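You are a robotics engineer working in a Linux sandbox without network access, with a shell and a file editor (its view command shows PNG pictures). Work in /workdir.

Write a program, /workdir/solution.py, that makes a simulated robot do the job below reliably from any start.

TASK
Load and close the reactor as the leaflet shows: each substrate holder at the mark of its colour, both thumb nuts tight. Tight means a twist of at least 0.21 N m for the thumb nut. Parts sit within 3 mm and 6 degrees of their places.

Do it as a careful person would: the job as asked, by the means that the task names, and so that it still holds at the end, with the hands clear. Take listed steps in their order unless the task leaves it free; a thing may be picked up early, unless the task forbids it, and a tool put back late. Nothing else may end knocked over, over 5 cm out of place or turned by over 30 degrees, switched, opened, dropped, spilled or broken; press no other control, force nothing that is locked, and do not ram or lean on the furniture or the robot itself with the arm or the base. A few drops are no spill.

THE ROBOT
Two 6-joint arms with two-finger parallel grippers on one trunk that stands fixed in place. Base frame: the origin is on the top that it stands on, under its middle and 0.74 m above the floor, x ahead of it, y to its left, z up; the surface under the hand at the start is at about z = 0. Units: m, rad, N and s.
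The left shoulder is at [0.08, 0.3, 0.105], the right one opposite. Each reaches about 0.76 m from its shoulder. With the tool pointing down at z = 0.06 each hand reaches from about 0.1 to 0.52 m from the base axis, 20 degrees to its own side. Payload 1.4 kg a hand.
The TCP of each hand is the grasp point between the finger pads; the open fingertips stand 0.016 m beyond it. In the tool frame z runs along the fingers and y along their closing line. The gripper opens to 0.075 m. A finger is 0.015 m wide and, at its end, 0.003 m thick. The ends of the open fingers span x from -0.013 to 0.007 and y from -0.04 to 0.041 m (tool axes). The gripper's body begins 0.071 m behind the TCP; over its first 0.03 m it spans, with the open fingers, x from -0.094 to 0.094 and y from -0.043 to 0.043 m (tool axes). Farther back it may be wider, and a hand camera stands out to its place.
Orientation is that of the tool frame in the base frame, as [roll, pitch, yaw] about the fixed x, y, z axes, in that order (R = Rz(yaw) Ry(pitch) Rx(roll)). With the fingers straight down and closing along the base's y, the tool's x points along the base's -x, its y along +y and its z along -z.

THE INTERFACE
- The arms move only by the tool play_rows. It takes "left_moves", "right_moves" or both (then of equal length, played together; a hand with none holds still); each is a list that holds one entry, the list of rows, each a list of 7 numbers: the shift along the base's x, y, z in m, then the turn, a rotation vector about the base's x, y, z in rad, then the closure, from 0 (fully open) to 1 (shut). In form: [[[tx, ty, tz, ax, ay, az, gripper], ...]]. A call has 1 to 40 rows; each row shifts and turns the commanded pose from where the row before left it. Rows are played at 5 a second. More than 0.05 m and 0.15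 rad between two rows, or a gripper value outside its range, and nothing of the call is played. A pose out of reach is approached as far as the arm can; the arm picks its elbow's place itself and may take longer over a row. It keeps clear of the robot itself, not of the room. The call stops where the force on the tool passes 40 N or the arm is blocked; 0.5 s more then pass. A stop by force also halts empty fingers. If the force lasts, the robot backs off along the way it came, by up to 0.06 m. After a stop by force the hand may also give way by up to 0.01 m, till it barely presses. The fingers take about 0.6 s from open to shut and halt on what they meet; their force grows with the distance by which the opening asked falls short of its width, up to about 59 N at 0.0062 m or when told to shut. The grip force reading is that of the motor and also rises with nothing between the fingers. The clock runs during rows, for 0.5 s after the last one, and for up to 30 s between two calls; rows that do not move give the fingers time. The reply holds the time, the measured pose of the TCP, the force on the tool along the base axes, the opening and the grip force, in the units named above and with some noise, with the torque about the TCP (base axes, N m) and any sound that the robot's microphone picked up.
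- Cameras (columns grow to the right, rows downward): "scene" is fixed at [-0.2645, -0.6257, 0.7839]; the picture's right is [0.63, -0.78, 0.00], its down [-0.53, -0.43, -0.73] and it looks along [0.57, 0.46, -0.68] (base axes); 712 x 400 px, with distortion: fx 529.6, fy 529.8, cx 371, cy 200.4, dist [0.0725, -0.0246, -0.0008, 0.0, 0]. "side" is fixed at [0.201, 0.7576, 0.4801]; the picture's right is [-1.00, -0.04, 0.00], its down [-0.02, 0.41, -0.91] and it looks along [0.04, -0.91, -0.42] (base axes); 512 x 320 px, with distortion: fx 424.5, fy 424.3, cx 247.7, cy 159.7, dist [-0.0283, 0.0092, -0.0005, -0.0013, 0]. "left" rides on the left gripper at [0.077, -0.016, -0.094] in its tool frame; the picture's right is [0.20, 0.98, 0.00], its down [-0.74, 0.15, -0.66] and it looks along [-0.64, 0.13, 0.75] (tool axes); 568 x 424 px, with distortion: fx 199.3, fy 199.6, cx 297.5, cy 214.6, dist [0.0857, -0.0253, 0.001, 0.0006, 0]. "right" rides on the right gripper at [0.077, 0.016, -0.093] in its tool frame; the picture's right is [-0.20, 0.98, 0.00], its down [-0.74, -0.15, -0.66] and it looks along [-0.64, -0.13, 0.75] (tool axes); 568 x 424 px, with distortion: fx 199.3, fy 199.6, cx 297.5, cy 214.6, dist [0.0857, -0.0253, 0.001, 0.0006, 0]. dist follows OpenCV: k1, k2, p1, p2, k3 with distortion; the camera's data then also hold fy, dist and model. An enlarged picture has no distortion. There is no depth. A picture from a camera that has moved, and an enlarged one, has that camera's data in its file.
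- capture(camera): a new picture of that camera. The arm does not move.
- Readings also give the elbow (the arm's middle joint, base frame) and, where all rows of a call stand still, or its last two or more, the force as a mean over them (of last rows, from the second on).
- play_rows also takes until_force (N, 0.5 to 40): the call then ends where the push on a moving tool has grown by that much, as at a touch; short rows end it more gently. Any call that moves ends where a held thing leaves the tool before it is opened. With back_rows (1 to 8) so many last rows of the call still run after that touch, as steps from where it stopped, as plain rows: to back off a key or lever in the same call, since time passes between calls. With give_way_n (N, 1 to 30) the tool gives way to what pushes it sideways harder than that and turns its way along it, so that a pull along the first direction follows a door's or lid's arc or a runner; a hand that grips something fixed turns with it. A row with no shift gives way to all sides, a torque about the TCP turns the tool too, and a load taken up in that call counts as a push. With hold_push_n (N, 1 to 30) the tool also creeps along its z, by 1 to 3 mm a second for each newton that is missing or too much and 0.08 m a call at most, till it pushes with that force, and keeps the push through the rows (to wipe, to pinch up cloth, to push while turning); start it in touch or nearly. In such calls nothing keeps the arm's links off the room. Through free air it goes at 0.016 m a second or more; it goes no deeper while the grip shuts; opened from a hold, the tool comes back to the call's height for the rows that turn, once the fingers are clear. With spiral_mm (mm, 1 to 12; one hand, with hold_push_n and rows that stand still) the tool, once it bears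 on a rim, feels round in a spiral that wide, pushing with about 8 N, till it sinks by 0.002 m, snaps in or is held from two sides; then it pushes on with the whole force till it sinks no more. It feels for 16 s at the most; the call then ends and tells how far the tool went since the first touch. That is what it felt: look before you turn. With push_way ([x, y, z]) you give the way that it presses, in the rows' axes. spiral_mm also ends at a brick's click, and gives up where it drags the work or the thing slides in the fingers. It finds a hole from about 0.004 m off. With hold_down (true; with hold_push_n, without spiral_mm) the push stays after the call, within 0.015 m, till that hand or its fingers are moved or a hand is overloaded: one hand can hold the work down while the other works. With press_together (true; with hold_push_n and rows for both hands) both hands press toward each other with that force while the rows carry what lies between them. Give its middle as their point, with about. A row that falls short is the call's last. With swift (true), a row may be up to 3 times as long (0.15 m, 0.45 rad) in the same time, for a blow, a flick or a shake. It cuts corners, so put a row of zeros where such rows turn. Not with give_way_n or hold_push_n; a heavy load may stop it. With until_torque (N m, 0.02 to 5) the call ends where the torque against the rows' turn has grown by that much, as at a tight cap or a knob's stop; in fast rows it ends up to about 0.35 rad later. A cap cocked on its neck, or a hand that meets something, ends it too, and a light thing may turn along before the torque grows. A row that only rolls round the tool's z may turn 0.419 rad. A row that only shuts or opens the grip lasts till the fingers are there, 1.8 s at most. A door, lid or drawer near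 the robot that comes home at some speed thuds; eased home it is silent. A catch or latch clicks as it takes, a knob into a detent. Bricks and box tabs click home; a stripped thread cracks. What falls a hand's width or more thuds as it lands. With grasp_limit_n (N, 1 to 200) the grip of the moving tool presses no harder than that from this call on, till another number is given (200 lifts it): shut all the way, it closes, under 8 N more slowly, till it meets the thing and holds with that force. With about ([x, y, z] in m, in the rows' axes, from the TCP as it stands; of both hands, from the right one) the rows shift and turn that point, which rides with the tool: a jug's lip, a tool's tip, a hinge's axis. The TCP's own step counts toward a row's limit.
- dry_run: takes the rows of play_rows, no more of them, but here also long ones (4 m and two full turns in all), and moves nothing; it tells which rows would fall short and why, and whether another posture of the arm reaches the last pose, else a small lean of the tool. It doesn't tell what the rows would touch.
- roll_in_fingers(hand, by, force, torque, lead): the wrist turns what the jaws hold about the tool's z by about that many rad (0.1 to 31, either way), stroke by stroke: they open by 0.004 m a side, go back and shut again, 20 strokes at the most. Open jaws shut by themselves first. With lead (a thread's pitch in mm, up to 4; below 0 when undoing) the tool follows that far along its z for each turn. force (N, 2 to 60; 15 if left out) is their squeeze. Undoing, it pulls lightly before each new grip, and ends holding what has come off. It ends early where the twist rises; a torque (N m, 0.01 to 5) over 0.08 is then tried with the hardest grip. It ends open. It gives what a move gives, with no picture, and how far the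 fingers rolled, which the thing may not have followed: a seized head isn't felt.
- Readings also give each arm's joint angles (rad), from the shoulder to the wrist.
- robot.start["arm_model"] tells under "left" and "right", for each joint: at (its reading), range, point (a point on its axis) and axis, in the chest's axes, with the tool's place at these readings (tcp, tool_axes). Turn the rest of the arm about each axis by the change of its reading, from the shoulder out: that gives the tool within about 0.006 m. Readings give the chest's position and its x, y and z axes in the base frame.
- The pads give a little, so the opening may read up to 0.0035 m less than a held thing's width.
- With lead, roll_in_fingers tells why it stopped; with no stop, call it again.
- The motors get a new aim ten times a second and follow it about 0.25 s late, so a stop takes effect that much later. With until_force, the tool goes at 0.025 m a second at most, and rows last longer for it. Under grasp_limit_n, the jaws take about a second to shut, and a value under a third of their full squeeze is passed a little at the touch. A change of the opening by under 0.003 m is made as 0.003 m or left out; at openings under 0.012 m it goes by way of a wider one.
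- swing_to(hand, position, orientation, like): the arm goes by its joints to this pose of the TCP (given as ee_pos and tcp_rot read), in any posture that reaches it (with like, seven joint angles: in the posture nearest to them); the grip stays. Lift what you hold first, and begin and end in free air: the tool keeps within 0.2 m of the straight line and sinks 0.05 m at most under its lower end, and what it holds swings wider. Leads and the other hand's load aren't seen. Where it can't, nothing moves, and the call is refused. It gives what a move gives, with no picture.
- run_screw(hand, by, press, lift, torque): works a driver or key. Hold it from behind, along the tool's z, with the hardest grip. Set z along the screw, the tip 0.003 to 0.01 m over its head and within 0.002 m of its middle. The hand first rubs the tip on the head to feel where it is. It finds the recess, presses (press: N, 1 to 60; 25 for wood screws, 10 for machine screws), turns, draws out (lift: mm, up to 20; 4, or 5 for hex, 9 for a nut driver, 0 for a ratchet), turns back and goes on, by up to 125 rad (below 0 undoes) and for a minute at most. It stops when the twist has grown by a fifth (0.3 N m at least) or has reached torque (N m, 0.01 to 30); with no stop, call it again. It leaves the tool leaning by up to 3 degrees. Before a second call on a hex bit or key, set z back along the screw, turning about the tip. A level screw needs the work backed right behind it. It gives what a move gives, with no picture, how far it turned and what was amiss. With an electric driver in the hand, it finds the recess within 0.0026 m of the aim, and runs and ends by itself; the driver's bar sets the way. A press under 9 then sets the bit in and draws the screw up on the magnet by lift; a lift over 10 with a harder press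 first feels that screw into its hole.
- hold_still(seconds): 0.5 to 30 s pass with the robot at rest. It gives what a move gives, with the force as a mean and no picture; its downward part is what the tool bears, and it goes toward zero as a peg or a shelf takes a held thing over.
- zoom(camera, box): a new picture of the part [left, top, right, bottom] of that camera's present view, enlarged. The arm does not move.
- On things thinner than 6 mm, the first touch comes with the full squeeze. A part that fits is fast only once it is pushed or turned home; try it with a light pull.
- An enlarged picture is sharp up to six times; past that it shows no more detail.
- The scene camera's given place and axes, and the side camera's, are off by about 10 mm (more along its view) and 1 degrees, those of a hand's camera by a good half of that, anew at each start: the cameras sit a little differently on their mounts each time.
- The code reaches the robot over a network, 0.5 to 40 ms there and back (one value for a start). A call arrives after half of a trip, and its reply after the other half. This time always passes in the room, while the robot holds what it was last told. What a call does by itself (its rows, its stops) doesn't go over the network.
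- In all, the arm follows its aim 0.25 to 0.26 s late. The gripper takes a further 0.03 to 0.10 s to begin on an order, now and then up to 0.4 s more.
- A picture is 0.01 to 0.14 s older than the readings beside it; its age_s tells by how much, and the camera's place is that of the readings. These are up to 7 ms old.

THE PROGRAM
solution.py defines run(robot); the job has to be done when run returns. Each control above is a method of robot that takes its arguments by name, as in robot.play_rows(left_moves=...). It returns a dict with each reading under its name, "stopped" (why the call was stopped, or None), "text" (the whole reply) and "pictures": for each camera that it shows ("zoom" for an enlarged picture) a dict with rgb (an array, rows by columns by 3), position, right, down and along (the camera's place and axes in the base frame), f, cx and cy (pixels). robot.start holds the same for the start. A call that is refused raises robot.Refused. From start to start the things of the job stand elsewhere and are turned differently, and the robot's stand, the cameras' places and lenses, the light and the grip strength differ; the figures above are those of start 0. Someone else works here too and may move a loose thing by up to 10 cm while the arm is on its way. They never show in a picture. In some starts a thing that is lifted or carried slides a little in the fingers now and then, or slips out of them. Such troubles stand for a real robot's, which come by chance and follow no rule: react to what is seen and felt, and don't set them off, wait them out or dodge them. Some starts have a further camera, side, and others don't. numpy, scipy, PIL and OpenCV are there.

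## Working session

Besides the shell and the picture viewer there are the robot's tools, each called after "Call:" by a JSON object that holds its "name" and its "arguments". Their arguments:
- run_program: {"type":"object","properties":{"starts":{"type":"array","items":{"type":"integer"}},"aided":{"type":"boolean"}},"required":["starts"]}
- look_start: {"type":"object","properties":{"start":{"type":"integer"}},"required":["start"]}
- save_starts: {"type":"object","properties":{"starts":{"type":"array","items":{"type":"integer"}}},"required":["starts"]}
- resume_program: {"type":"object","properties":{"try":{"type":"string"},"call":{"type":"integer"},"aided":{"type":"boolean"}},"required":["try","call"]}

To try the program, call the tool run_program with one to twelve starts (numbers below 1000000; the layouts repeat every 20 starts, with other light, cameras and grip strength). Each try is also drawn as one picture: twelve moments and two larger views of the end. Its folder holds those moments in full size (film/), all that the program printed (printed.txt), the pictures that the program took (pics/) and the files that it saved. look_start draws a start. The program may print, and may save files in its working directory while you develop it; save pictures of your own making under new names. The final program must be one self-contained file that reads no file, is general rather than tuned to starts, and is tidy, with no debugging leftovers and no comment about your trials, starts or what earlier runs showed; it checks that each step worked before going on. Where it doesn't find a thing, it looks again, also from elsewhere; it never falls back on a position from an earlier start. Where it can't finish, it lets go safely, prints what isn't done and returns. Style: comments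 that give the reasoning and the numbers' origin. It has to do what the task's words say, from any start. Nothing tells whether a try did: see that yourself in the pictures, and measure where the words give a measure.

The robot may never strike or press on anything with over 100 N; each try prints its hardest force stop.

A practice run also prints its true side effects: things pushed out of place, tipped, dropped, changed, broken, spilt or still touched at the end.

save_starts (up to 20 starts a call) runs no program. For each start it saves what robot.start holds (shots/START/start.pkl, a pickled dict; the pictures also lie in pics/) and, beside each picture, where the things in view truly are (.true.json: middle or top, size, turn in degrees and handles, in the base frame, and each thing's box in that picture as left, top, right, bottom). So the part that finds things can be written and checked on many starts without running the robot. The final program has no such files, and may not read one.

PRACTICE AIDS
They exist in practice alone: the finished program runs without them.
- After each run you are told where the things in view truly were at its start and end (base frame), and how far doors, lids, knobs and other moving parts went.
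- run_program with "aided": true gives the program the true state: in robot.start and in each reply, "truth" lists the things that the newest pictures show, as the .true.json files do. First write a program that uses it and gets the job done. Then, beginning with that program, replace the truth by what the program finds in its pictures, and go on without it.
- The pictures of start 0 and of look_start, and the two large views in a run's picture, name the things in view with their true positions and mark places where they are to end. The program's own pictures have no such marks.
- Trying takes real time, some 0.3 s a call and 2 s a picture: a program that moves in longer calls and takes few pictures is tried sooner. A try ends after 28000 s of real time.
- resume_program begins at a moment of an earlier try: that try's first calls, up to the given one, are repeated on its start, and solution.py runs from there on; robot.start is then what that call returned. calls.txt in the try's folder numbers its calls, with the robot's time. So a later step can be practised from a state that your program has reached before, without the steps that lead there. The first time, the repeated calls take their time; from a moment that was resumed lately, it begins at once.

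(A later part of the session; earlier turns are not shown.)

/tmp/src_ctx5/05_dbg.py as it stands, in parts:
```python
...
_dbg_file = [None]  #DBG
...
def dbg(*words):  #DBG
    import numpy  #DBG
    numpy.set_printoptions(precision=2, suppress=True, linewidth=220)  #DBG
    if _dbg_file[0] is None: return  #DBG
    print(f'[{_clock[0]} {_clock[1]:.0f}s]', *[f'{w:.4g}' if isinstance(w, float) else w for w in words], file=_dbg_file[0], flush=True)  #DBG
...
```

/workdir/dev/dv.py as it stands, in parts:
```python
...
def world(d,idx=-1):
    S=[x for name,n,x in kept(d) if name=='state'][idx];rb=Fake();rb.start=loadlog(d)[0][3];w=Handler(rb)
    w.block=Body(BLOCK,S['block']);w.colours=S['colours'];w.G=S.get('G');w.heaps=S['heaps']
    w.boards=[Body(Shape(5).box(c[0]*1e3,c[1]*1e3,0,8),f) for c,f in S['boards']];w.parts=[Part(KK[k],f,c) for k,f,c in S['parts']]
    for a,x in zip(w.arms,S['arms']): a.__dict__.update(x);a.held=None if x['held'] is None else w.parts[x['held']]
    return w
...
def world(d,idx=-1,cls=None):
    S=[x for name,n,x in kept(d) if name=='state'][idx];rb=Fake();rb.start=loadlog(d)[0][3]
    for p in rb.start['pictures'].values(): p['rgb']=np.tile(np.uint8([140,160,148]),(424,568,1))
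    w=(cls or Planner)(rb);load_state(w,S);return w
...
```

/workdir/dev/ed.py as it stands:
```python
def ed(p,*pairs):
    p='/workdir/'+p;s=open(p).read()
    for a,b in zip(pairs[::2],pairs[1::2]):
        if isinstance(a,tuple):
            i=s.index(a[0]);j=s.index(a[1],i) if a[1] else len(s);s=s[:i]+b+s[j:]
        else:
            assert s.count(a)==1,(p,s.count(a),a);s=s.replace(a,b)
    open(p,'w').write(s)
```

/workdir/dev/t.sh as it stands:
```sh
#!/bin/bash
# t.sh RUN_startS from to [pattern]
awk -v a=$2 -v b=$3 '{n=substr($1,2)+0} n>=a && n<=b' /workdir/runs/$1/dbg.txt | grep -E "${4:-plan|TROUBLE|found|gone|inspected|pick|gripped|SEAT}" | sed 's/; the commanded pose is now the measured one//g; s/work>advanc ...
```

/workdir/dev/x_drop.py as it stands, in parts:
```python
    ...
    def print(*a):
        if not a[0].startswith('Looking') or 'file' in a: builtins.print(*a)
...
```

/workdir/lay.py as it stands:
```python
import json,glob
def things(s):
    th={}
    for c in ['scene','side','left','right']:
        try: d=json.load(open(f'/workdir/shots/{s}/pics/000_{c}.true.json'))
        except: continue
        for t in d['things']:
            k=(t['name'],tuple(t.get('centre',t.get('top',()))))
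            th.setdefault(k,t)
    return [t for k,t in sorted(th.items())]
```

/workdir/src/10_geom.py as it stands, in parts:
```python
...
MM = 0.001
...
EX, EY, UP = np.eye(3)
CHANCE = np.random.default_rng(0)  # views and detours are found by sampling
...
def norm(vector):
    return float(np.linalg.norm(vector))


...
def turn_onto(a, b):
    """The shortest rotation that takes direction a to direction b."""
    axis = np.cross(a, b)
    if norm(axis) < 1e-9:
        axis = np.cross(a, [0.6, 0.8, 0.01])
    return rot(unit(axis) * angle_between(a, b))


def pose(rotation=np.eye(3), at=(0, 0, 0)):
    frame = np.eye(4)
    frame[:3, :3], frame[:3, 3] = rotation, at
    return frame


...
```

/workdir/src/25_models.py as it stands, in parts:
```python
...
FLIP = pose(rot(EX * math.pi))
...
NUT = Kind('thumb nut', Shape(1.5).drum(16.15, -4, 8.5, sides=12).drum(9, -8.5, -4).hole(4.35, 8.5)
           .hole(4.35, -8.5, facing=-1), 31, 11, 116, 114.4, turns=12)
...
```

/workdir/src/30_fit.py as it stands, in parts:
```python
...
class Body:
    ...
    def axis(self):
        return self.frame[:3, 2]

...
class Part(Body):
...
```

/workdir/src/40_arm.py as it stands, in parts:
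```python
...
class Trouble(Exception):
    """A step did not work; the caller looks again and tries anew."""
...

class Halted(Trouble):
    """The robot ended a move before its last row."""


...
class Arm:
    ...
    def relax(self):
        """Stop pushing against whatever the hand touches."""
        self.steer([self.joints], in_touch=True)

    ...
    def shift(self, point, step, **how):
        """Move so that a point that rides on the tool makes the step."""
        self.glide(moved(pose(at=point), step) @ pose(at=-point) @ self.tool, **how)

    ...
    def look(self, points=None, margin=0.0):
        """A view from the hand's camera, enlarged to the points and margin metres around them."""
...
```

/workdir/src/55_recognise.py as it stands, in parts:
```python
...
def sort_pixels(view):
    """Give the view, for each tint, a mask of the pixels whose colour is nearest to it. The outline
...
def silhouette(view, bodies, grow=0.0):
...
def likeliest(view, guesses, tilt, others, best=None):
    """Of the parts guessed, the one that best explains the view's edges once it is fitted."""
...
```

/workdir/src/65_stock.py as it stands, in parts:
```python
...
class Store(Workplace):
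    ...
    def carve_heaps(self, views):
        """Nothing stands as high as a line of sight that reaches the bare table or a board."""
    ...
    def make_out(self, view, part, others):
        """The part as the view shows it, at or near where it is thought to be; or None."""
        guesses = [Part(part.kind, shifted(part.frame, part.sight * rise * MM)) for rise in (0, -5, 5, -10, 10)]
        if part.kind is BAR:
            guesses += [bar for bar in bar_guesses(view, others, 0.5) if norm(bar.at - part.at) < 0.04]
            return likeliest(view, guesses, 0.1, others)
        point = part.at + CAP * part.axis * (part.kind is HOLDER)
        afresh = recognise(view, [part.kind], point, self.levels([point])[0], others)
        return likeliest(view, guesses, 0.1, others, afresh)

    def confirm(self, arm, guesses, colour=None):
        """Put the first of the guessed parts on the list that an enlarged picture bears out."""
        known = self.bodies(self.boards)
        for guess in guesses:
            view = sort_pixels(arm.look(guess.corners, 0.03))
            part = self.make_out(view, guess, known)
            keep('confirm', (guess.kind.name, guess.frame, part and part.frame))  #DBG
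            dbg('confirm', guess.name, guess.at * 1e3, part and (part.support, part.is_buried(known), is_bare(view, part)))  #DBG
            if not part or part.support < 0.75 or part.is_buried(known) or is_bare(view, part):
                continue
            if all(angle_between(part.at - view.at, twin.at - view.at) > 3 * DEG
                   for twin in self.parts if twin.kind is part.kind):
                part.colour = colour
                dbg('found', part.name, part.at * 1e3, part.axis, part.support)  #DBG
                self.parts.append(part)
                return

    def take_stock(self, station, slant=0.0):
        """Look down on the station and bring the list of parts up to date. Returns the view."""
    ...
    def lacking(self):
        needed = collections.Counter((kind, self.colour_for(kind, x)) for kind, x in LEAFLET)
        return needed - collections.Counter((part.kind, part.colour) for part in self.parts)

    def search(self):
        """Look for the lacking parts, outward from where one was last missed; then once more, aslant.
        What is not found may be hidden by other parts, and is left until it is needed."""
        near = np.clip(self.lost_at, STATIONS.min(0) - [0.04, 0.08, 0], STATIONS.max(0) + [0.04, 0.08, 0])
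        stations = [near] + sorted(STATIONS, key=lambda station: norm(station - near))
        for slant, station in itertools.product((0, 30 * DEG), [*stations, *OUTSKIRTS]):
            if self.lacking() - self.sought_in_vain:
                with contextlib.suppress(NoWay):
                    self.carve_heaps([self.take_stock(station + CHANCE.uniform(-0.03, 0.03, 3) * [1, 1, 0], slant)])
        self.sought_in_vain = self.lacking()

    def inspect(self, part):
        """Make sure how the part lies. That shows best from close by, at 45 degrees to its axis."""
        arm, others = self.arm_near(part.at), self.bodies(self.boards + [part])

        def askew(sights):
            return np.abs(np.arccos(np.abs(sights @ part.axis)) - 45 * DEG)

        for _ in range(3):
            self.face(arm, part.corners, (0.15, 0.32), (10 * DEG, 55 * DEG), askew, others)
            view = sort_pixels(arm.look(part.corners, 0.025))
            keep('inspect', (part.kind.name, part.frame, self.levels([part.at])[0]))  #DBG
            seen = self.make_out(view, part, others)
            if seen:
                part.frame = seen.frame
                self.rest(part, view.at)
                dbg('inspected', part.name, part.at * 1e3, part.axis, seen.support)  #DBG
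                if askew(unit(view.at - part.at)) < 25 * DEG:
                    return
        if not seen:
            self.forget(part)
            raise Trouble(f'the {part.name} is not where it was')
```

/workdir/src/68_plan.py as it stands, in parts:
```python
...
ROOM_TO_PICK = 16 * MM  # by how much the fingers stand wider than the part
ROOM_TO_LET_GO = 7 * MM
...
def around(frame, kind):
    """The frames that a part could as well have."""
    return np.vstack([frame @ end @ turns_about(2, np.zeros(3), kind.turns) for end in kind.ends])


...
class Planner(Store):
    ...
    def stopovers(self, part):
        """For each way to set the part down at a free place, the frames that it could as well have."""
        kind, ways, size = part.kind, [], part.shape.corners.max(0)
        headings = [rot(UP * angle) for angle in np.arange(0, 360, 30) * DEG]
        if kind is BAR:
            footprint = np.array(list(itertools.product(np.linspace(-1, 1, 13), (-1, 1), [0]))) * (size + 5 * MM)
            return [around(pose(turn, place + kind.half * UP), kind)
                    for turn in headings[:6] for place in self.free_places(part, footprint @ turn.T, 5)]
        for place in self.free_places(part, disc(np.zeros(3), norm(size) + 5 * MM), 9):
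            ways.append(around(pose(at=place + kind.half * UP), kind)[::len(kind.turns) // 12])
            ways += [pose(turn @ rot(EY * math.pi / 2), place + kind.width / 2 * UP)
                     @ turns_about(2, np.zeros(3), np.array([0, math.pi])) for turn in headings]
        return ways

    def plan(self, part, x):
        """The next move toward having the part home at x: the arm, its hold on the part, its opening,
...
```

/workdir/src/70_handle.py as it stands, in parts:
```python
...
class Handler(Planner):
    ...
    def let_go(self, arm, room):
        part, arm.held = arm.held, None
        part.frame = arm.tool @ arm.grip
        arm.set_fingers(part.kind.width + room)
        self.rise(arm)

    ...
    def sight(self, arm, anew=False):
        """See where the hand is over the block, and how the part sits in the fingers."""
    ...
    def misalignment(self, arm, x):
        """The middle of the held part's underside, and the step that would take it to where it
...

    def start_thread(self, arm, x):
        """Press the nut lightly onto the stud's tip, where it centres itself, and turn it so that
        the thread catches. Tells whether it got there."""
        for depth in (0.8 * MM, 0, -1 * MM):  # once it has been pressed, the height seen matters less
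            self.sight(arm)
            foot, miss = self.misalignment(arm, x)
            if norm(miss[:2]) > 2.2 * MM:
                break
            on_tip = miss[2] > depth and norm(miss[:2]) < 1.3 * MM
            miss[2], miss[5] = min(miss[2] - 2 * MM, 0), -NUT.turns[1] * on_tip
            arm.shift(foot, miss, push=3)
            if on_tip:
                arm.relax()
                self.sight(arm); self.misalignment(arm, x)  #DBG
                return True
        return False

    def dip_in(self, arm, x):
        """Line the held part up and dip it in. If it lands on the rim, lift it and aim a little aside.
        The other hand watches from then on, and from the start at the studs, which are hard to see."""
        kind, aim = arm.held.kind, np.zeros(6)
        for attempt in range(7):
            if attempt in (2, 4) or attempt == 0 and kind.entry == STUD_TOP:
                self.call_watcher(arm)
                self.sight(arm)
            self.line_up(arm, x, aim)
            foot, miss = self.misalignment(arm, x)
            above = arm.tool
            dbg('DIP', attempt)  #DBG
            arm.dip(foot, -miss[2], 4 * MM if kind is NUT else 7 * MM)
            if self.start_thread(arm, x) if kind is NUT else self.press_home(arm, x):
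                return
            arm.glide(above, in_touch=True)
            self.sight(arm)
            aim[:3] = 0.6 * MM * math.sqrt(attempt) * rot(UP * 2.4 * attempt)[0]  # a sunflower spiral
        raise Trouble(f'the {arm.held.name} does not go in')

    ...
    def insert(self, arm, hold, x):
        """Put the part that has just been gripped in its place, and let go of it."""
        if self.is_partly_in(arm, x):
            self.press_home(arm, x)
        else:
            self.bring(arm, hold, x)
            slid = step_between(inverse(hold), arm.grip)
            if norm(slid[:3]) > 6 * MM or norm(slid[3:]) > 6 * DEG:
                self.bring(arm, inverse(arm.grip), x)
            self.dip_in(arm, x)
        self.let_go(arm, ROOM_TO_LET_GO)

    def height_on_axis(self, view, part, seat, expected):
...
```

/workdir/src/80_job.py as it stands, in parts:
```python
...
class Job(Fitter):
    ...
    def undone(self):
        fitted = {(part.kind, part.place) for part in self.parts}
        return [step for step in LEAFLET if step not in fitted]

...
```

```bash
cd /workdir && W=200 dev/t.sh 033_start100 812 842 . | tail -42; echo; W=200 dev/t.sh 033_start110 1046 1076 . | tail -40; echo; W=200 dev/t.sh 033_start113 796 826 . | tail -40
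```

```text
[812 1498s] steer 3 left [ 0.91 -5.13 5.04 -5.39 0.04 0.91] [-0.06 0.35 0.41] trim [ 3. -9. -0. 2. 2. 4.] F [-0.2 -0.9 -1.1] [0.01 0.02 0.03]
[814 1498s] bearings right 0.761 [ 0.87 -0.17 -1.21 0.71 3.58 6.9 ]
[814 1498s] grip 0.8061 [ 0.04 -0. -0.06 -0.42 1.65 -5.96]
[815 1498s] watch 0.7214 [ 1.6 -0.26 -1.89 -0.14 -0.1 -0.03] from [-0.22 0.97 0.06] 0.2716
[815 1498s] miss [ 0.26 1.23 -5.29 -1.84 14.28 0. ] []
[815 1498s] NUDGE [ 0.01 1.15 0. 3.15 -0.9 0. ]
[816 1500s] steer 6 left [ 2. 0. 0. 5.61 -1.84 0. ] [-1.6 0.54 0.07] trim [ 3. -9. -0. 6. 1. 4.] F [ 0.6 0.7 -0.6] [ 0.03 -0.02 0.01]
[816 1500s] miss [-1.5 0.61 -5.2 -7.76 19.74 0. ] []
[816 1500s] NUDGE [-1.74 0.53 0. -2.91 4.89 0. ]
[817 1503s] steer 6 left [ 0. 0. 0. -5.33 -3.61 0. ] [ 1.05 0.96 -0.09] trim [ 3. -9. -0. 2. -1. 4.] F [-0.9 -0.3 -2.5] [ 0.04 -0.02 -0.02]
[817 1503s] miss [ 1.41 1.14 -5.33 -6.33 8.66 0. ] []
[817 1503s] NUDGE [ 1.16 1.05 0. -1.32 -6.68 0. ]
[818 1505s] steer 6 left [-3. 0. 0. -1.43 -0.45 -2. ] [ 0.66 -0.89 -0.02] trim [ 3. -9. -0. 1. -2. 4.] F [3.7 0.4 0.8] [0.02 0.02 0.07]
[818 1505s] miss [ 0.92 -0.8 -5.27 -10.54 11.44 0. ] []
[818 1505s] NUDGE [ 0.67 -0.88 0. -5.55 -3.67 0. ]
[819 1508s] steer 6 left [ 0. 0. 0. 0.61 0.64 -2. ] [-0.07 -0.22 0.01] trim [ 3. -9. -0. 2. -1. 4.] F [-1. -1.1 -2.1] [0.03 0.01 0.02]
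[819 1508s] miss [ 0.17 -0.14 -5.26 -6.59 14.76 0. ] []
[819 1508s] miss [ 0.17 -0.14 -5.26 -6.59 14.76 0. ] []
[819 1508s] DIP 0
[820 1510s] steer 4 left [0. 8.91 0. 0. 2. 2. ] [ 0.36 -0.14 -2.91] trim [ 3. -9. -0. 2. -1. 4.] F [0.5 0.1 0.5] [-0.02 0.03 0. ]
[822 1510s] bearings right 0.7869 [ 1.5 -0.52 -1.83 1.36 1.06 -0.2 ]
[822 1510s] grip 0.8089 [-0.03 -0.02 0.06 -0.46 -2.16 -8.28]
[823 1510s] watch 0.6664 [ 1.9 -0.13 -1.98 0.07 -0.33 0.01] from [-0.23 0.97 0.08] 0.27
[823 1510s] miss [-0.41 -1.11 1.1 -1.9 -0.29 0. ] []
[824 1513s] steer 12 left [-4.93 -0.47 2.11 5.79 -7.55 -2.08] [-1.63 -1.04 -0.18] trim [ 3. -9. -0. 2. -1. 4.] F [-0.7 -1.1 2.7] [ 0.02 -0.03 0.05]
[825 1515s] steer 2 left [0. 2. 0. 1. 0. 0.] [-0.16 -0.05 -0.64] trim [ 3. -9. -0. 2. -1. 4.] F [ 2.2 0.6 -0.5] [-0.02 0.01 0.01]
[827 1515s] bearings right 0.8142 [ 2.17 0.3 -1.95 7.77 -0.76 -7.2 ]
[827 1515s] grip 0.8362 [-0.05 0. 0.06 -0.58 -1.15 -7.29]
[828 1515s] watch 0.7557 [ 2.24 -0.6 -1.44 0.25 0.87 0.01] from [-0.24 0.97 0.08] 0.2697
[828 1515s] miss [-2.3 -1.69 0.75 11.95 12.23 -0. ] []
[829 1517s] fingers 0.038 0.038 0.2
[830 1519s] steer 6 left [-1.16 3.16 5.38 -3.47 -0.57 1.18] [ 0.28 -0.21 -2.31] trim [ 3. -6. 4. -1. -1. 4.] F [-2.9 -0.4 -2.1] [-0.01 -0.04 0. ]
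[832 1519s] bearings left 0.7525 [ 0.97 0.97 0.04 -9.79 1.36 2.54]
[832 1519s] SEAT thumb nut 0.5 inf [-195.96 4.92 -20.02 3.48 1.07 3.32]
[836 1528s] bearings left 0.8279 [ -1.04 -1.74 3.17 -13.75 17.61 6.49]
[836 1528s] SEAT thumb nut 0.5 inf [-195.96 4.92 -20.02 3.48 1.07 3.32]
[837 1537s] waiting [ -1.74 -11.47 6.13 -7.69 -8.98 -8.74]
[838 1538s] waiting [ -1.74 -11.47 6.13 -7.69 -8.98 -8.74]
[839 1538s] waiting [ -1.74 -11.47 6.13 -7.69 -8.98 -8.74]
[842 1540s] bearings left 0.7714 [ 0.81 0.79 2.03 -1.13 2.19 -2.98]
[842 1540s] SEAT thumb nut 0.5 inf [-195.96 4.92 -20.02 3.48 1.07 3.32]
[842 1540s] TROUBLE the thumb nut is not in its place move_part>check_place

[1046 1808s] watch 0.3133 [-2.03 0.18 -0.16 0. 0.21 -0.01] from [-0.36 0.93 0.07] 0.3095
[1049 1811s] bearings left 0.7249 [ -2.61 -0.69 1.24 -21.25 -1.14 -2.72]
[1050 1811s] watch 0.6633 [ 0.71 -0.79 -1.4 1.07 0.14 -0.04] from [-0.34 0.94 0.03] 0.254
[1050 1811s] miss [-3.25 2.83 1.07 14.29 -5.58 0. ] []
[1051 1814s] steer 3 left [ 1.85 -8.86 1.06 2.3 -0.02 0.93] [-1.28 0.54 3. ] trim [ 8. 17. -49. 25. 10. 6.] F [ 0.3 -0.8 0. ] [-0.01 0.01 -0.01]
[1053 1814s] bearings right 0.7857 [ 1.44 -0.46 -1.08 1.81 -1.36 0.04]
[1053 1814s] grip 0.9635 [ 0.01 0.02 -0.03 -0.36 0.12 0.14]
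[1054 1814s] watch 0.6517 [-0.08 -0.6 -1.67 0.59 0.31 -0.01] from [-0.33 0.94 0.01] 0.2513
[1054 1814s] miss [-0.18 1.3 -4.65 12.45 17.29 0. ] []
[1054 1814s] NUDGE [-1.56 1.47 0. 14.69 4.88 0. ]
[1055 1816s] steer 6 left [ 2. 2. 0. -0.19 2.98 2. ] [ 0.05 0.38 -0.71] trim [ 8. 17. -49. 25. 12. 6.] F [ 0.1 -0.3 -1.2] [ 0. -0.01 0.03]
[1055 1816s] miss [ 1.39 0.15 -5.3 1.55 12.38 0. ] []
[1055 1816s] miss [ 1.39 0.15 -5.3 1.55 12.38 0. ] []
[1055 1816s] DIP 5
[1056 1818s] steer 4 left [2. 8.33 0. 0. 0. 0. ] [ 0.18 0.82 -3.07] trim [ 8. 17. -49. 25. 12. 6.] F [-1.8 -0.4 -1.2] [ 0.03 -0.01 -0.01]
[1058 1818s] bearings right 0.825 [-0.23 -2.75 -1.3 -1.58 0.21 -1.92]
[1058 1818s] grip 0.9777 [-0.01 -0.01 -0.04 0.34 0.01 1.18]
[1059 1818s] watch 0.7352 [ 0.26 -0.82 -1.9 0.15 -0.48 -0.01] from [-0.33 0.94 0.03] 0.2491
[1059 1818s] miss [ 0.49 -1.05 1.51 2.93 -3.59 0. ] []
[1060 1822s] steer 12 left [-1.96 -2.13 4.1 0.94 3.81 2.11] [-0.87 -1.45 -0.19] trim [ 8. 17. -49. 25. 12. 6.] F [-0.2 0.6 2.7] [ 0.01 0.01 -0.02]
[1061 1823s] steer 2 left [0. 0. 0. 0. 0. 0.] [0. 0. 0.] trim [ 8. 17. -49. 25. 12. 6.] F [-2.2 -0.3 -1.9] [0.03 0.03 0. ]
[1063 1823s] bearings right 0.8226 [ 0.05 -0.64 -1.95 10.42 1.04 2.59]
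[1063 1823s] grip 0.9788 [ 0.02 0.01 -0.02 -0.15 -0.01 0.89]
[1064 1823s] watch 0.715 [ 0.14 -0.39 -1.52 0.25 -0.17 -0.02] from [-0.34 0.94 0.03] 0.2479
[1064 1823s] miss [-0.86 -2.81 1.25 4.91 3.13 0. ] []
[1065 1825s] fingers 0.038 0.0381 0.1
[1066 1827s] steer 6 left [ -0.83 6.2 -10.92 6.8 -2.12 -0.47] [0.45 0.08 0.27] trim [ 8. 21. -50. 30. 12. 6.] F [-0.2 0.4 -0.2] [ 0.01 0. -0.01]
[1068 1827s] bearings left 0.7329 [-0.05 1.06 -1.24 -1.7 2.94 -1.42]
[1068 1827s] SEAT thumb nut 0.5 inf [-196.36 5.9 -6.39 -1.82 -1.55 138.67]
[1068 1827s] RESET right
[1069 1829s] reset done [-2. 0. 0. 0. 0. 0.]
[1073 1838s] bearings left 0.8952 [-0.25 1.02 -0.11 4.7 3.32 2.25]
[1073 1838s] SEAT thumb nut 0.5 inf [-196.36 5.9 -6.39 -1.82 -1.55 138.67]
[1076 1846s] bearings left 0.6936 [ 3.95 2.6 0.38 9.64 -19.79 2.35]
[1076 1846s] SEAT thumb nut 0.5 inf [-196.36 5.9 -6.39 -1.82 -1.55 138.67]
[1076 1846s] TROUBLE the thumb nut is not in its place move_part>check_place

[798 1255s] grip 0.9634 [-0. -0.01 -0.01 -0.65 -0.43 -1.37]
[799 1255s] watch 0.9098 [-0.28 0.26 0.39 -2.62 0.89 -0.03] from [0.29 0.86 0.41] 0.2903
[799 1255s] miss [ 4.28 0.49 -3.88 -12.97 -2.18 0. ] []
[800 1258s] steer 3 left [-2.59 2.38 -5.23 -0.51 -0.63 -2.72] [1.48 0.77 0.44] trim [ -1. -3. -15. 3. 2. -4.] F [-0.5 -1. -2.4] [ 0.02 -0.02 -0.03]
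[802 1258s] bearings right 0.7752 [ 0.22 -0.24 0.13 -4.64 -0.26 -0.44]
[802 1258s] grip 0.9782 [ 0.02 -0.01 -0.01 0.1 0.38 -1.29]
[803 1258s] watch 0.929 [-0.22 0.42 0.18 -2.4 0.78 -0.02] from [0.28 0.87 0.4 ] 0.2893
[803 1258s] miss [ 2.06 1.05 -5.88 -13.55 4.91 0. ] []
[803 1258s] NUDGE [ 1.94 0.8 0. 1.06 -2.1 0. ]
[804 1260s] steer 6 left [-2. 1. -1. -1. -0.33 2. ] [ 0.76 0.13 -0.11] trim [ -1. -3. -15. 2. 2. -4.] F [-0.3 0. -2.2] [ 0.03 -0.01 0. ]
[804 1260s] miss [ 0.82 0.39 -6.04 -14.67 14.45 -0. ] []
[804 1260s] NUDGE [ 0.7 0.13 0. 0.31 7.3 -0. ]
[805 1262s] steer 6 left [ 4. 0. 0. 2.39 -2.87 0. ] [-2.06 0.37 -0.02] trim [ -1. -3. -15. 4. -0. -4.] F [0.6 0.4 0.1] [-0.04 0. -0.04]
[805 1262s] miss [ -2.05 0.61 -6.09 -15.58 21.68 0. ] []
[805 1262s] NUDGE [-2.17 0.35 0. -0.55 14.43 0. ]
[806 1265s] steer 6 left [ 0. 0. 0. -1.57 -0.51 3. ] [-0.04 0.4 -0. ] trim [ -1. -3. -15. 3. -1. -4.] F [ 1.1 2.5 -0.6] [-0.04 0.01 0.05]
[806 1265s] miss [ 0.16 0.67 -6.02 -16.68 10.63 0. ] []
[806 1265s] miss [ 0.16 0.67 -6.02 -16.68 10.63 0. ] []
[806 1265s] DIP 1
[807 1267s] steer 4 left [-4. 8.51 0. 0. -2. 0. ] [ 1.12 -0.42 -3.11] trim [ -1. -3. -15. 3. -1. -4.] F [-1.1 -3.4 -2. ] [ 0.05 0.02 -0.02]
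[809 1267s] bearings right 0.7555 [-1.29 0.48 0.28 -2.23 2.28 2.02]
[809 1267s] grip 0.9889 [ 0.01 0. -0. -0.3 -0.02 -0.88]
[810 1267s] watch 0.9183 [-0.4 0.47 0.14 -2.42 0.81 -0.01] from [0.28 0.86 0.43] 0.291
[810 1267s] miss [0.49 0.32 1.11 1.4 5.39 0. ] []
[811 1271s] steer 12 left [-2.61 1.69 -0.43 -1.45 -0.24 0.92] [ 1.05 0.02 -0.51] trim [ -1. -3. -15. 3. -1. -4.] F [0.1 1.2 2.6] [0.01 0. 0.03]
[812 1272s] steer 2 left [ 0. 2. 0. -2. 2. 1.] [ 0.5 0.34 -0.74] trim [ -1. -3. -15. 3. -1. -4.] F [-1. -0.8 -1.7] [ 0. -0.01 -0.02]
[814 1272s] bearings right 0.7539 [-0.34 -0.09 0.32 1.48 2.54 -0.35]
[814 1272s] grip 0.8465 [ -0.25 -0.07 -0.07 1.03 10.05 -11.35]
[815 1272s] watch 0.8628 [-1.45 -0.41 -0.41 -1.32 0.51 -0. ] from [0.28 0.86 0.43] 0.2919
[815 1272s] miss [ 2.86 0.46 1.65 13.42 -3.46 -0. ] []
[816 1274s] REPLY play_rows None ['heard: thud']
[816 1274s] fingers 0.038 0.0381 0
[817 1276s] steer 7 left [-0.73 5.42 5.47 -3.79 0.13 1.56] [ 0.34 0.13 -3.31] trim [ -1. 1. -11. 0. -1. -4.] F [-0.1 -0.7 -0.6] [ 0.01 0.03 -0.01]
[819 1276s] bearings left 0.7149 [-0.61 2.22 -1.03 4.22 4.31 0.93]
[819 1276s] SEAT thumb nut 0.5 inf [ 160.81 -112.45 -20.56 -0.74 3.55 -84.91]
[823 1288s] bearings left 0.8084 [ 0.72 -0.63 1.06 7.5 -5.84 1.99]
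[823 1288s] SEAT thumb nut 0.5 inf [ 160.81 -112.45 -20.56 -0.74 3.55 -84.91]
[826 1293s] bearings left 0.7079 [ 4.5 3.31 4.74 12.94 -4.32 8.02]
[826 1293s] SEAT thumb nut 0.5 inf [ 160.81 -112.45 -20.56 -0.74 3.55 -84.91]
[826 1293s] TROUBLE the thumb nut is not in its place move_part>check_place
```

```bash
cd /workdir; cat > dev/n1.py <<'E'
import sys,glob,re,numpy as np
for d in sorted(sum([glob.glob(f'runs/{r}_*') for r in sys.argv[1:]],[])):
    on=False;o=[]
    for l in open(d+'/dbg.txt'):
        n=l[1:].split()[0]
        if ' plan ' in l: on='thumb nut' in l and l.strip().endswith('None');seq=[];dip=False;lean=l.split('lean')[1].split()[0];hand=l.split('cost')[0].split()[-1][0]
        if not on: continue
        if 'DIP' in l: dip=True;seq=['D'+l.split()[-1]]
        if dip and ' miss ' in l:
            m=np.array(l.split('[')[2].split(']')[0].split(),float);seq.append('%.1f/%.1f'%(np.hypot(*m[:2]),m[2]))
        if 'SEAT' in l: o.append(f"{n}{hand}{lean} "+' '.join(seq)+(' FELL' if 'inf' in l else ' h%.1f'%float(l.split()[6])));on=False
    print(d[5:8],d.split('start')[1],' | '.join(o))
E
python dev/n1.py 030 031 033
```

```text
030 61 
030 62 
030 63 785r-5 D0 1.1/1.9 0.8/2.0 h0.1 | 876r0 D0 0.9/4.3 2.5/3.6 h-0.7
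030 65 787r0 D0 0.6/1.7 0.8/2.2 h-0.2 | 868r-20 D0 0.5/1.2 1.0/1.0 h-0.3
030 67 
030 68 823r0 D0 0.5/0.9 1.7/0.9 h0.4 | 907r-20 D0 0.8/1.5 0.9/1.7 h-0.2
030 70 841r0 D0 0.5/1.1 0.3/1.7 h0.5 | 996r-10 D2 0.4/1.5 2.0/1.5 h-0.2
030 73 817r-10 D0 1.1/1.0 1.2/1.3 h-1.5 | 906r-25 D0 1.0/2.1 1.1/2.2 h-0.8
030 75 786l-5 D0 1.2/1.1 1.2/1.3 h1.0 | 907r5 D2 0.5/2.7 1.3/3.0 h0.0
030 76 
030 77 910r10 D1 0.7/1.1 2.3/1.2 h0.0 | 992r-5 D0 0.8/0.8 1.3/0.5 h0.1
030 79 
031 81 1154r-5 D2 0.7/2.5 1.8/3.9 h-0.5 | 1336r-15 D0 1.0/1.2 1.3/1.4 h-0.4
031 82 1312r-5 D0 0.5/1.9 0.6/2.2 h0.4
031 84 1172r5 D0 1.2/2.1 0.8/2.2 h-0.3 | 1282r-5 D0 0.4/1.8 1.3/1.6 h-0.3
031 86 
031 87 1638r-30 D1 1.2/-0.4 0.7/1.1 1.1/0.9 h-0.2 | 1711r-5 D0 0.4/1.2 0.1/1.7 h-0.1
031 89 
031 91 956r0 D0 1.3/1.5 0.6/2.3 h-0.2 | 1042r-15  FELL | 1119l-30 D0 1.1/1.2 1.3/1.2 h-0.3
031 93 
031 94 2887r-35 D0 0.7/-0.4 1.0/1.6 1.3/1.6 h-0.0 | 3032r-5 D1 0.9/0.8 0.9/0.8 1.4/1.8 h-0.2
031 96 
031 98 881r-25  FELL | 1191r-25 D0 1.3/1.8 1.3/1.9 1.4/2.1 h-0.8 | 1379r0 D0 2.0/1.9 0.7/1.8 1.5/1.9 h-0.2
031 99 
033 100 832r-5 D0 1.2/1.1 2.9/0.8 FELL | 904r-5 D0 0.9/0.4 1.1/0.3 1.8/-0.3 h-0.1
033 101 939r-5 D2 1.6/1.1 2.0/1.5 1.3/1.2 1.3/1.5 FELL | 1061r-15 D0 0.5/0.8 0.7/1.9 h-0.2
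033 103 772r-5 D1 0.9/1.1 0.9/1.2 h0.7 | 870r0 D0 0.5/1.8 0.7/2.1 h0.4
033 107 825r-30 D0 0.7/1.2 1.2/0.9 h-0.9 | 955r-5 D0 1.2/1.5 1.6/2.7 h-0.3
033 108 762r0 D2 0.9/0.9 0.9/0.9 h-0.2 | 887r-20 D1 1.2/2.1 1.1/2.9 h-0.3
033 110 844r0 D0 1.0/1.1 1.2/1.0 h0.1 | 1068r-10 D5 1.2/1.5 2.9/1.2 FELL
033 111 719r0 D0 1.2/1.6 1.2/1.7 h0.0 | 828r-15 D0 0.3/2.2 0.7/2.1 h0.2
033 113 819r-10 D1 0.6/1.1 2.9/1.6 FELL | 911r-25 D0 0.9/2.1 1.2/2.2 h-1.5
033 115 845r-10 D3 1.1/0.6 1.2/0.5 0.7/0.8 h0.4 | 946r5 D0 1.0/2.5 1.5/2.6 h-0.8
033 116 852r-5 D1 0.4/0.8 0.3/0.8 2.3/1.4 h-0.5 | 951r-20 D0 0.4/1.4 1.1/0.7 h-1.0
033 117 909r0 D1 0.8/1.9 2.5/2.1 h0.0 | 1017r5 D0 1.9/2.1 0.9/1.8 0.6/2.5 h0.2
033 118 850r-25 D0 1.1/-2.8 1.2/0.3 0.7/-0.1 h0.4 | 973r0 D0 1.3/1.4 1.0/0.8 h-0.1
```

```bash
cd /workdir && python - <<'E'
import sys;sys.path.insert(0,'dev')
from ed import ed
ed('src/70_handle.py',
("    def start_thread(self, arm, x):","    def dip_in(self"),
'''    def start_thread(self, arm, x):
        """Press the nut lightly onto the stud's tip, where it centres itself, and turn it so that
        the thread catches. Tells whether it got there."""
        for depth in (0.8 * MM, 0, -1 * MM):  # once it has been pressed, the height seen matters less
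            self.sight(arm)
            foot, miss = self.misalignment(arm, x)
            if norm(miss[:2]) > 2.2 * MM:
                break
            on_tip = miss[2] > depth and norm(miss[:2]) < 1.3 * MM
            miss[2], miss[5] = min(miss[2] - 2 * MM, 0), -NUT.turns[1] * on_tip
            arm.shift(foot, miss, push=3)
            if on_tip:
                return self.centre_on_tip(arm, x)
        return False

    def centre_on_tip(self, arm, x):
        """A nut that has not caught can wander as it is turned, and from over 2 mm off the stud's
        middle it topples when it is let go. Tells whether it is safely within that."""
        for allowed in np.array([1.4, 1.5, 1.7, 2.0]) * MM:
            arm.relax()
            self.sight(arm)
            foot, miss = self.misalignment(arm, x)
            if not allowed < norm(miss[:2]) < 4 * MM:
                return norm(miss[:2]) <= allowed
            arm.shift(foot, miss * [1, 1, 0, 0, 0, 0], push=3)
        return False

''',
"            self.dip_in(arm, x)\n        self.let_go(arm, ROOM_TO_LET_GO)\n",
"            self.dip_in(arm, x)\n        self.let_go(arm, ROOM_TO_PICK if arm.held.kind is NUT else ROOM_TO_LET_GO)\n")
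E
W=150 dev/t.sh 033_start100 855 972 "found|inspected|confirm|TROUBLE|plan"; W=150 dev/t.sh 033_start110 1089 1100 "found|inspected|confirm|TROUBLE|plan"; W=150 dev/t.sh 033_start113 839 1060 "found|inspected|TROUBLE|plan|pick"; cat dev/x_load.py
```

```text
[855 1566s] TROUBLE the thumb nut is not in its place work>recover>check_place
[860 1573s] found thumb nut [ 426.37 -269.82 6.49] [ 0.02 -0.05 -1. ] 0.9696
[864 1580s] inspected thumb nut [ 234.89 -498.36 16.52] [-0. 0. 1.] 0.9827
[864 1580s] plan thumb nut right cost 0.5735 end 0 lean -5 None
[970 1814s] inspected thumb nut [ 425.06 -270.06 8.52] [ 0. -0. -1.] 0.896
[970 1814s] TROUBLE there is no way to take the thumb nut to its place move_part>plan
[1089 1875s] TROUBLE the thumb nut is not in its place work>recover>check_place
[1094 1882s] found thumb nut [ 481.77 -249.14 13.22] [-0.38 0.01 -0.92] 0.9201
[1096 1886s] inspected thumb nut [ 482.33 -251.21 13.64] [-0.35 0.04 -0.94] 0.8446
[1096 1886s] TROUBLE there is no way to take the thumb nut to its place move_part>plan
[1100 1893s] inspected thumb nut [ 481.09 -249.81 13.69] [-0.36 0.03 -0.93] 0.8291
[1100 1893s] TROUBLE there is no way to take the thumb nut to its place move_part>plan
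[839 1320s] TROUBLE the thumb nut is not in its place work>recover>check_place
[870 1436s] found thumb nut [ 484.56 -122.75 14.48] [0.99 0.01 0.17] 0.779
[872 1449s] inspected thumb nut [ 412.47 -357.41 14.65] [0.21 0.03 0.98] 0.993
[872 1449s] plan thumb nut right cost 3.004 end 0 lean -25 None
[875 1454s] pick thumb nut 0.7792 [-1.23 -1.74 -1.24 0.5 1.45 -6.04]
[877 1458s] pick thumb nut 0.9075 [ 0.61 -1. -2.29 -0.68 -0.46 -1.98]
[978 1700s] TROUBLE the thumb nut is not where it was move_part>inspect
[983 1710s] found thumb nut [ 486.94 -133.94 12.26] [ 1. -0.02 0.03] 0.7757
[989 1733s] TROUBLE the thumb nut is not where it was move_part>inspect
[996 1743s] found thumb nut [ 482.91 -228.76 11.31] [ 1. -0.02 0.08] 0.7808
[1002 1770s] TROUBLE the thumb nut is not where it was move_part>inspect
[1012 1796s] found thumb nut [ 482.19 -376.27 18.46] [ 0.99 -0.03 0.16] 0.7825
[1016 1814s] inspected thumb nut [ 481.97 -375.85 15.72] [-0.55 0.01 -0.83] 0.6945
[1018 1820s] inspected thumb nut [ 479.83 -373.68 15.98] [ 0.99 -0.01 0.12] 0.7815
[1018 1820s] plan thumb nut right cost 46.25 end 1 lean 55 (([ 0.26, -0.24, 0.02]), ([ 0.5 , -0.87, 0. ]))
[1021 1832s] pick thumb nut 0.2107 [ 8.1 1.15 0.83 0.02 -0.16 -0.7 ]
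[1021 1832s] TROUBLE the thumb nut does not lie as it did move_part>pick
[1029 1848s] TROUBLE the thumb nut is not where it was move_part>inspect
[1035 1858s] found thumb nut [ 482.85 -233.73 9.38] [ 1. -0.02 -0.01] 0.7774
[1041 1880s] TROUBLE the thumb nut is not where it was move_part>inspect
[1047 1889s] found thumb nut [ 482.13 -237.02 25.79] [ 1. -0.02 0.07] 0.8041
[1053 1912s] TROUBLE the thumb nut is not where it was move_part>inspect
[1059 1920s] found thumb nut [ 483.17 -252.5 11.94] [ 0.99 -0.02 0.11] 0.7971
def load_state(w,S):
    K={k.name:k for k,_ in LEAFLET}
    w.block=Body(BLOCK,S['block']);w.colours=S['colours'];w.heaps=S['heaps']
    w.boards=[Body(RISER if c[2]>0.015 else Shape(5).box(c[0]*1e3,c[1]*1e3,0,8),f) for c,f in S['boards']]
    w.parts=[Part(K[k],f,c) for k,f,c,_ in S['parts']]
    for p,x in zip(w.parts,S['parts']): p.place=x[3]
    for a,d in zip(w.arms,S['arms']):
        a.__dict__.update(d);a.held=None if d['held'] is None else w.parts[d['held']]
```

```bash
cd /workdir && python - <<'E'
import sys;sys.path.insert(0,'dev')
from ed import ed
ed('src/68_plan.py',
"            ways.append(around(pose(at=place + kind.half * UP), kind)[::len(kind.turns) // 12])\n",
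"""            ways.append(around(pose(at=place + kind.half * UP), kind)[::len(kind.turns) // 12])
            if part.axis[2] < -0.3:  # one that is on its head may have to be moved before it can be turned
                ways.append(ways[-1] @ FLIP)
""")
E
cat > dev/n2.py <<'E'
import sys;sys.path.insert(0,'/workdir/dev')
import dv;from dv import *
dv._dbg_file[0]=sys.stdout; dv.keep=lambda *a:None
for a,at,ax in (('033_start100',[425.06,-270.06,8.52],[0,0.001,-1]),('033_start110',[482.33,-251.21,13.64],[-0.35,0.04,-0.94])):
    w=world('runs/'+a,cls=Job);w.parts=[p for p in w.parts if p.place is not None];p=Part(NUT,pose(turn_onto(UP,np.array(ax)),np.array(at)*MM));w.parts.append(p);t=time.time()
    try: r=w.plan(p,w.undone()[0][1]);print(a,'opening',r[2],'%.1fs'%(time.time()-t))
    except Trouble as e: print(a,e)
E
python dev/n2.py; grep -h inspected runs/03[013]_*/dbg.txt | awk '{print int($NF*20)/20}' | sort | uniq -c;  grep inspected runs/03[013]_*/dbg.txt | awk '$NF<0.8' | cut -c6-130
```

```text
[0 0s] plan thumb nut right cost 18.1 end 1 lean -20 (array([0.39, 0.04, 0.02]), array([ 0., -0., -1.]))
033_start100 opening 0.047 7.8s
033_start110 there is no way to take the thumb nut to its place
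      4 0.65
      6 0.7
     24 0.75
     37 0.8
    133 0.85
    132 0.9
    335 0.95
     69 1
030_start62/dbg.txt:[731 1128s] inspected clamp bar [309.62  75.46  15.32] [ 0.02 -0.05  1.  ] 0.7664
030_start62/dbg.txt:[750 1165s] inspected clamp bar [308.16  67.15   5.65] [ 0.02 -0.02  1.  ] 0.6981
030_start62/dbg.txt:[756 1173s] inspected clamp bar [304.56  70.84  16.93] [ 0.04 -0.12  0.99] 0.6962
030_start65/dbg.txt:[590 967s] inspected clamp bar [ 408.5  -341.99   23.61] [-0.  0.  1.] 0.7981
030_start67/dbg.txt:[682 1087s] inspected clamp bar [ 384.69 -292.98   25.99] [-0.04 -0.13  0.99] 0.7013
030_start67/dbg.txt:[689 1096s] inspected clamp bar [ 389.55 -295.16   15.69] [-0.09 -0.03  1.  ] 0.7932
030_start67/dbg.txt:[698 1107s] inspected clamp bar [ 392.43 -297.41   14.07] [ 0.   -0.02  1.  ] 0.7865
030_start67/dbg.txt:[707 1118s] inspected clamp bar [ 387.82 -296.25   23.82] [ 0. -0.  1.] 0.7012
030_start76/dbg.txt:[433 698s] inspected green holder [301.88 371.14  12.21] [ 0.1   1.   -0.02] 0.778
031_start81/dbg.txt:[606 1149s] inspected green holder [223.95 247.22  38.04] [ 0. -0.  1.] 0.7774
031_start82/dbg.txt:[731 1353s] inspected lid [369.46 312.72  20.54] [ 0. -0.  1.] 0.7916
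031_start84/dbg.txt:[537 848s] inspected orange holder [239.7  121.2   20.15] [-0.5  -0.87 -0.02] 0.7864
031_start84/dbg.txt:[702 1148s] inspected green holder [ 287.16 -245.94   30.04] [-0. -0.  1.] 0.7833
031_start86/dbg.txt:[834 1384s] inspected clamp bar [ 360.91 -140.25    3.64] [0.01 0.   1.  ] 0.7403
031_start87/dbg.txt:[640 1128s] inspected green holder [309.35 134.34  12.15] [ 0.98  0.22 -0.02] 0.7824
031_start94/dbg.txt:[2345 2274s] inspected green holder [189.73  62.84  30.04] [ 0. -0.  1.] 0.7886
031_start96/dbg.txt:[457 715s] inspected green holder [303.49 370.39  12.14] [ 0.1   0.99 -0.02] 0.7656
031_start96/dbg.txt:[475 759s] inspected green holder [284.98 231.25  20.15] [-0.49 -0.87 -0.02] 0.7973
031_start96/dbg.txt:[758 1266s] inspected clamp bar [ 359.64 -129.39    3.57] [0.   0.01 1.  ] 0.7318
031_start96/dbg.txt:[766 1280s] inspected clamp bar [ 355.65 -127.59    3.49] [0.   0.01 1.  ] 0.7683
031_start96/dbg.txt:[784 1314s] inspected clamp bar [ 358.89 -124.59    6.32] [-0.02 -0.17  0.98] 0.7696
031_start99/dbg.txt:[627 1289s] inspected green holder [363.73 260.6   20.13] [ 1.   -0.09 -0.02] 0.7704
031_start99/dbg.txt:[634 1309s] inspected green holder [364.56 262.04  20.15] [ 1.   -0.09 -0.02] 0.7659
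031_start99/dbg.txt:[655 1350s] inspected green holder [465.76 386.81  12.14] [-0.01 -1.   -0.02] 0.7247
033_start100/dbg.txt:[460 921s] inspected green holder [199.63 -10.19  30.03] [-0.  0.  1.] 0.7665
033_start107/dbg.txt:[643 1142s] inspected spring pack [ 230.56 -188.54   10.89] [ 1.   0.1 -0. ] 0.7299
033_start113/dbg.txt:[1016 1814s] inspected thumb nut [ 481.97 -375.85   15.72] [-0.55  0.01 -0.83] 0.6945
033_start113/dbg.txt:[1018 1820s] inspected thumb nut [ 479.83 -373.68   15.98] [ 0.99 -0.01  0.12] 0.7815
033_start113/dbg.txt:[1137 2132s] inspected thumb nut [ 477.84 -454.82   16.48] [-0.61 -0.02 -0.79] 0.6877
033_start113/dbg.txt:[1139 2136s] inspected thumb nut [ 479.45 -453.      6.01] [ 0.99 -0.01  0.15] 0.7882
033_start115/dbg.txt:[317 516s] inspected orange holder [252.74  99.97  38.03] [0. 0. 1.] 0.7829
033_start116/dbg.txt:[386 715s] inspected green holder [302.39 376.62  12.16] [ 0.08  1.   -0.02] 0.7644
033_start116/dbg.txt:[405 760s] inspected green holder [192.98 106.89  12.17] [-0.01 -1.   -0.02] 0.7968
033_start116/dbg.txt:[424 815s] inspected green holder [ 180.   -158.82   30.01] [0. 0. 1.] 0.7994
```

```bash
cd /workdir && python - <<'E'
import sys;sys.path.insert(0,'dev')
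from ed import ed
ed('src/65_stock.py',
"        return likeliest(view, guesses, 0.1, others, afresh)\n",
"""        seen = likeliest(view, guesses, 0.1, others, afresh)
        # Chance edges can pass for a part's, but will not have its paint or brass between them.
        tint = 'yellow' if part.kind is NUT else part.colour
        if seen and tint and seen.support < 0.85 and view.masks[tint][silhouette(view, [seen])].mean() < 0.15:
            return None
        return seen
""",
"            view = sort_pixels(arm.look(guess.corners, 0.03))\n",
"            view, guess.colour = sort_pixels(arm.look(guess.corners, 0.03)), colour\n",
("            if self.lacking() - self.sought_in_vain:\n                with","        self.sought_in_vain = self.lacking()"),
'''            if not self.lacking() - self.sought_in_vain:
                break
            known = list(self.parts)
            with contextlib.suppress(NoWay, Missing):
                view = self.take_stock(station + CHANCE.uniform(-0.03, 0.03, 3) * [1, 1, 0], slant)
                for part in [part for part in self.parts if part not in known and part.support < 0.85]:
                    self.inspect(part)
                self.carve_heaps([view])
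''',
"raise Trouble(f'the {part.name} is not where it was')","raise Missing(f'the {part.name} is not where it was')")
ed('src/40_arm.py','class Halted(Trouble):','''class Missing(Trouble):
    """A part does not show where it was thought to be."""


class Halted(Trouble):''')
E
W=260 dev/t.sh 033_start107 478 500 . | cut -c1-260; cat dev/j1.py; python dev/j1.py runs/033_start107 left 487 492
```

```text
[478 875s] steer 3 left [-1.98 -0.8 -9.9 0.3 0.82 0.91] [ 2.03 -0.57 2.5 ] trim [ -1. -3. -10. 3. 0. -2.] F [-2. 2.1 -2.6] [-0.02 0.01 0.02]
[480 875s] bearings left 0.8737 [-0.46 -0.07 -0.26 2.72 -0.36 -2.64]
[480 875s] grip 0.941 [-0.19 0.06 0.29 -0.77 -2.73 2.05]
[480 875s] miss [ 1.38 -0.93 -3.44 6.88 5.72 0. ] []
[480 875s] NUDGE [ 1.58 -1.09 0. 1.27 -1.14 0. ]
[481 878s] steer 6 left [ 0. 2. -1. -0.07 2.8 0. ] [ 0.48 0.23 -0.58] trim [ -1. -3. -10. 3. 0. -2.] F [ 5.1 -3.5 2.3] [0.04 0.02 0.01]
[481 878s] miss [ 0.27 0.51 -3.81 13.49 10.63 0. ] []
[481 878s] miss [ 0.27 0.51 -3.81 13.49 10.63 0. ] []
[481 878s] DIP 0
[482 880s] steer 4 left [-1. 8.71 3. -5. 0. 0. ] [ 0.74 0.02 -4.19] trim [ -1. -3. -10. 3. 0. -2.] F [-4.9 4.7 -2.2] [-0.02 -0.02 -0.01]
[484 880s] bearings left 0.8611 [-0.95 -0.08 0.33 -0.66 1.45 -0.46]
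[484 880s] grip 0.9899 [-0. 0.01 0.04 -0.2 1.02 1.68]
[484 880s] miss [ 0.66 -0.2 3.04 -1.23 -4.93 0. ] []
[484 880s] PUSH 5
[485 885s] steer 17 left [ -1.4 -5.66 12.37 -17.31 -2.8 3.61] [ 1.3 -1.1 -1.03] trim [ -1. -3. -10. 3. 0. -2.] F [ 2.1 -1.4 6.8] [ 0.06 0.08 -0.01]
[487 885s] bearings left 0.8667 [ 1.2 -0.42 -0.9 -1.87 -1.89 1.12]
[487 885s] grip 0.7882 [ -0.95 -0.08 -0.14 0.64 -91.24 -0.12]
[487 885s] miss [ 0.79 -0.6 4.92 32.74 71.9 0. ] []
[487 885s] PUSH 10
[488 890s] REPLY play_rows stopped in row 20 (left hand): the arm was blocked (hand on something outside) ['stops so far: 1', 'stopped in row 20 (left hand): the arm was blocked (hand on something outside)']
[488 890s] RESET left
[489 891s] REPLY swing_to None ['stops so far: 1']
[489 891s] reset done [-2. 0. -2. 0. 0. 0.]
[489 891s] TROUBLE the left arm stopped: stopped in row 20 (left hand): the arm was blocked (hand on something outside) move_part>insert>dip_in>press_home>wiggle>steer>play
[490 892s] REPLY play_rows None ['stops so far: 1']
[490 892s] steer 2 left [0. 0. 0. 0. 0. 0.] [0. 0. 0.] trim [0. 0. 0. 0. 0. 0.] F [-0.7 -0.1 -0.2] [-0.06 -0.09 0.03]
[490 892s] miss [ 0.85 -0.26 3.33 11.21 42.19 0. ] []
[491 893s] REPLY play_rows None ['stops so far: 1']
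[491 893s] fingers 0.051 0.0516 0
[492 896s] REPLY play_rows None ['stops so far: 1']
[492 896s] steer 8 left [-2.08 0.55 -5.76 20.16 0.81 -1.32] [-2.41 3.26 1.35] trim [-1. 0. -4. 14. 1. 0.] F [ 4.6 -4.1 2.4] [-0.05 -0.02 0.01]
[493 898s] REPLY play_rows None ['stops so far: 1']
[493 898s] steer 2 left [ 4. 3. -9. -5. -2. 4.] [ 2.87 -0.68 2.16] trim [ 7. 8. -2. 0. 3. 5.] F [-0.9 1.2 -0.1] [-0.03 0.07 -0.02]
[494 901s] REPLY play_rows None ['stops so far: 1']
[495 901s] block share 0.7978
[497 901s] bearings left 0.8152 [ 0.91 1.21 0.83 -1.6 0.65 -1.56]
[497 901s] SEAT lid 0.829 1.335 [-0.11 -0.04 1.33 1.18 -3.4 0.64]
[498 906s] REPLY play_rows None ['stops so far: 1']
[499 906s] drop 1.053 [0. 0. 0.]
[499 906s] inspected lid [367.23 274.94 20.54] [ 0. -0. 1.] 0.9784
[499 906s] plan lid left cost 0.2876 end 0 lean 0 None
[500 917s] REPLY play_rows None ['stops so far: 1']
import sys;sys.path.insert(0,'/workdir/dev')
from dv import *
d=sys.argv[1];L=loadlog(d);h=sys.argv[2]
for n in range(int(sys.argv[3]),int(sys.argv[4])+1):
    _,name,kw,r,t=L[n]
    if name!='play_rows': continue
    print(n,np.array(r[h+'_joint angles'])[[0,1,3,4,5,6]],r[h+'_ee_pos'],r[h+'_contact_force'],r[h+'_width'],(r['stopped']or'')[:50])
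    if h+'_moves' in kw and str(n) in sys.argv[5:]: print((np.array(kw[h+'_moves'][0])[:,:6]*1e3).round(0).astype(int))
488 [0.68 0.76 0.85 1.48 1.54 0.24] [0.3754, 0.0224, 0.1057] [1.2, -0.9, 3.2] 0.0424 stopped in row 20 (left hand): the arm was blocked
490 [0.68 0.76 0.85 1.48 1.54 0.24] [0.3753, 0.0223, 0.1058] [-0.7, -0.1, -0.2] 0.0424 
491 [0.68 0.76 0.85 1.48 1.54 0.24] [0.3752, 0.0222, 0.1058] [0.4, 0.3, 0.2] 0.0516 
492 [0.68 0.66 0.81 1.48 1.53 0.24] [0.3772, 0.0196, 0.1559] [4.6, -4.1, 2.4] 0.0516 
```

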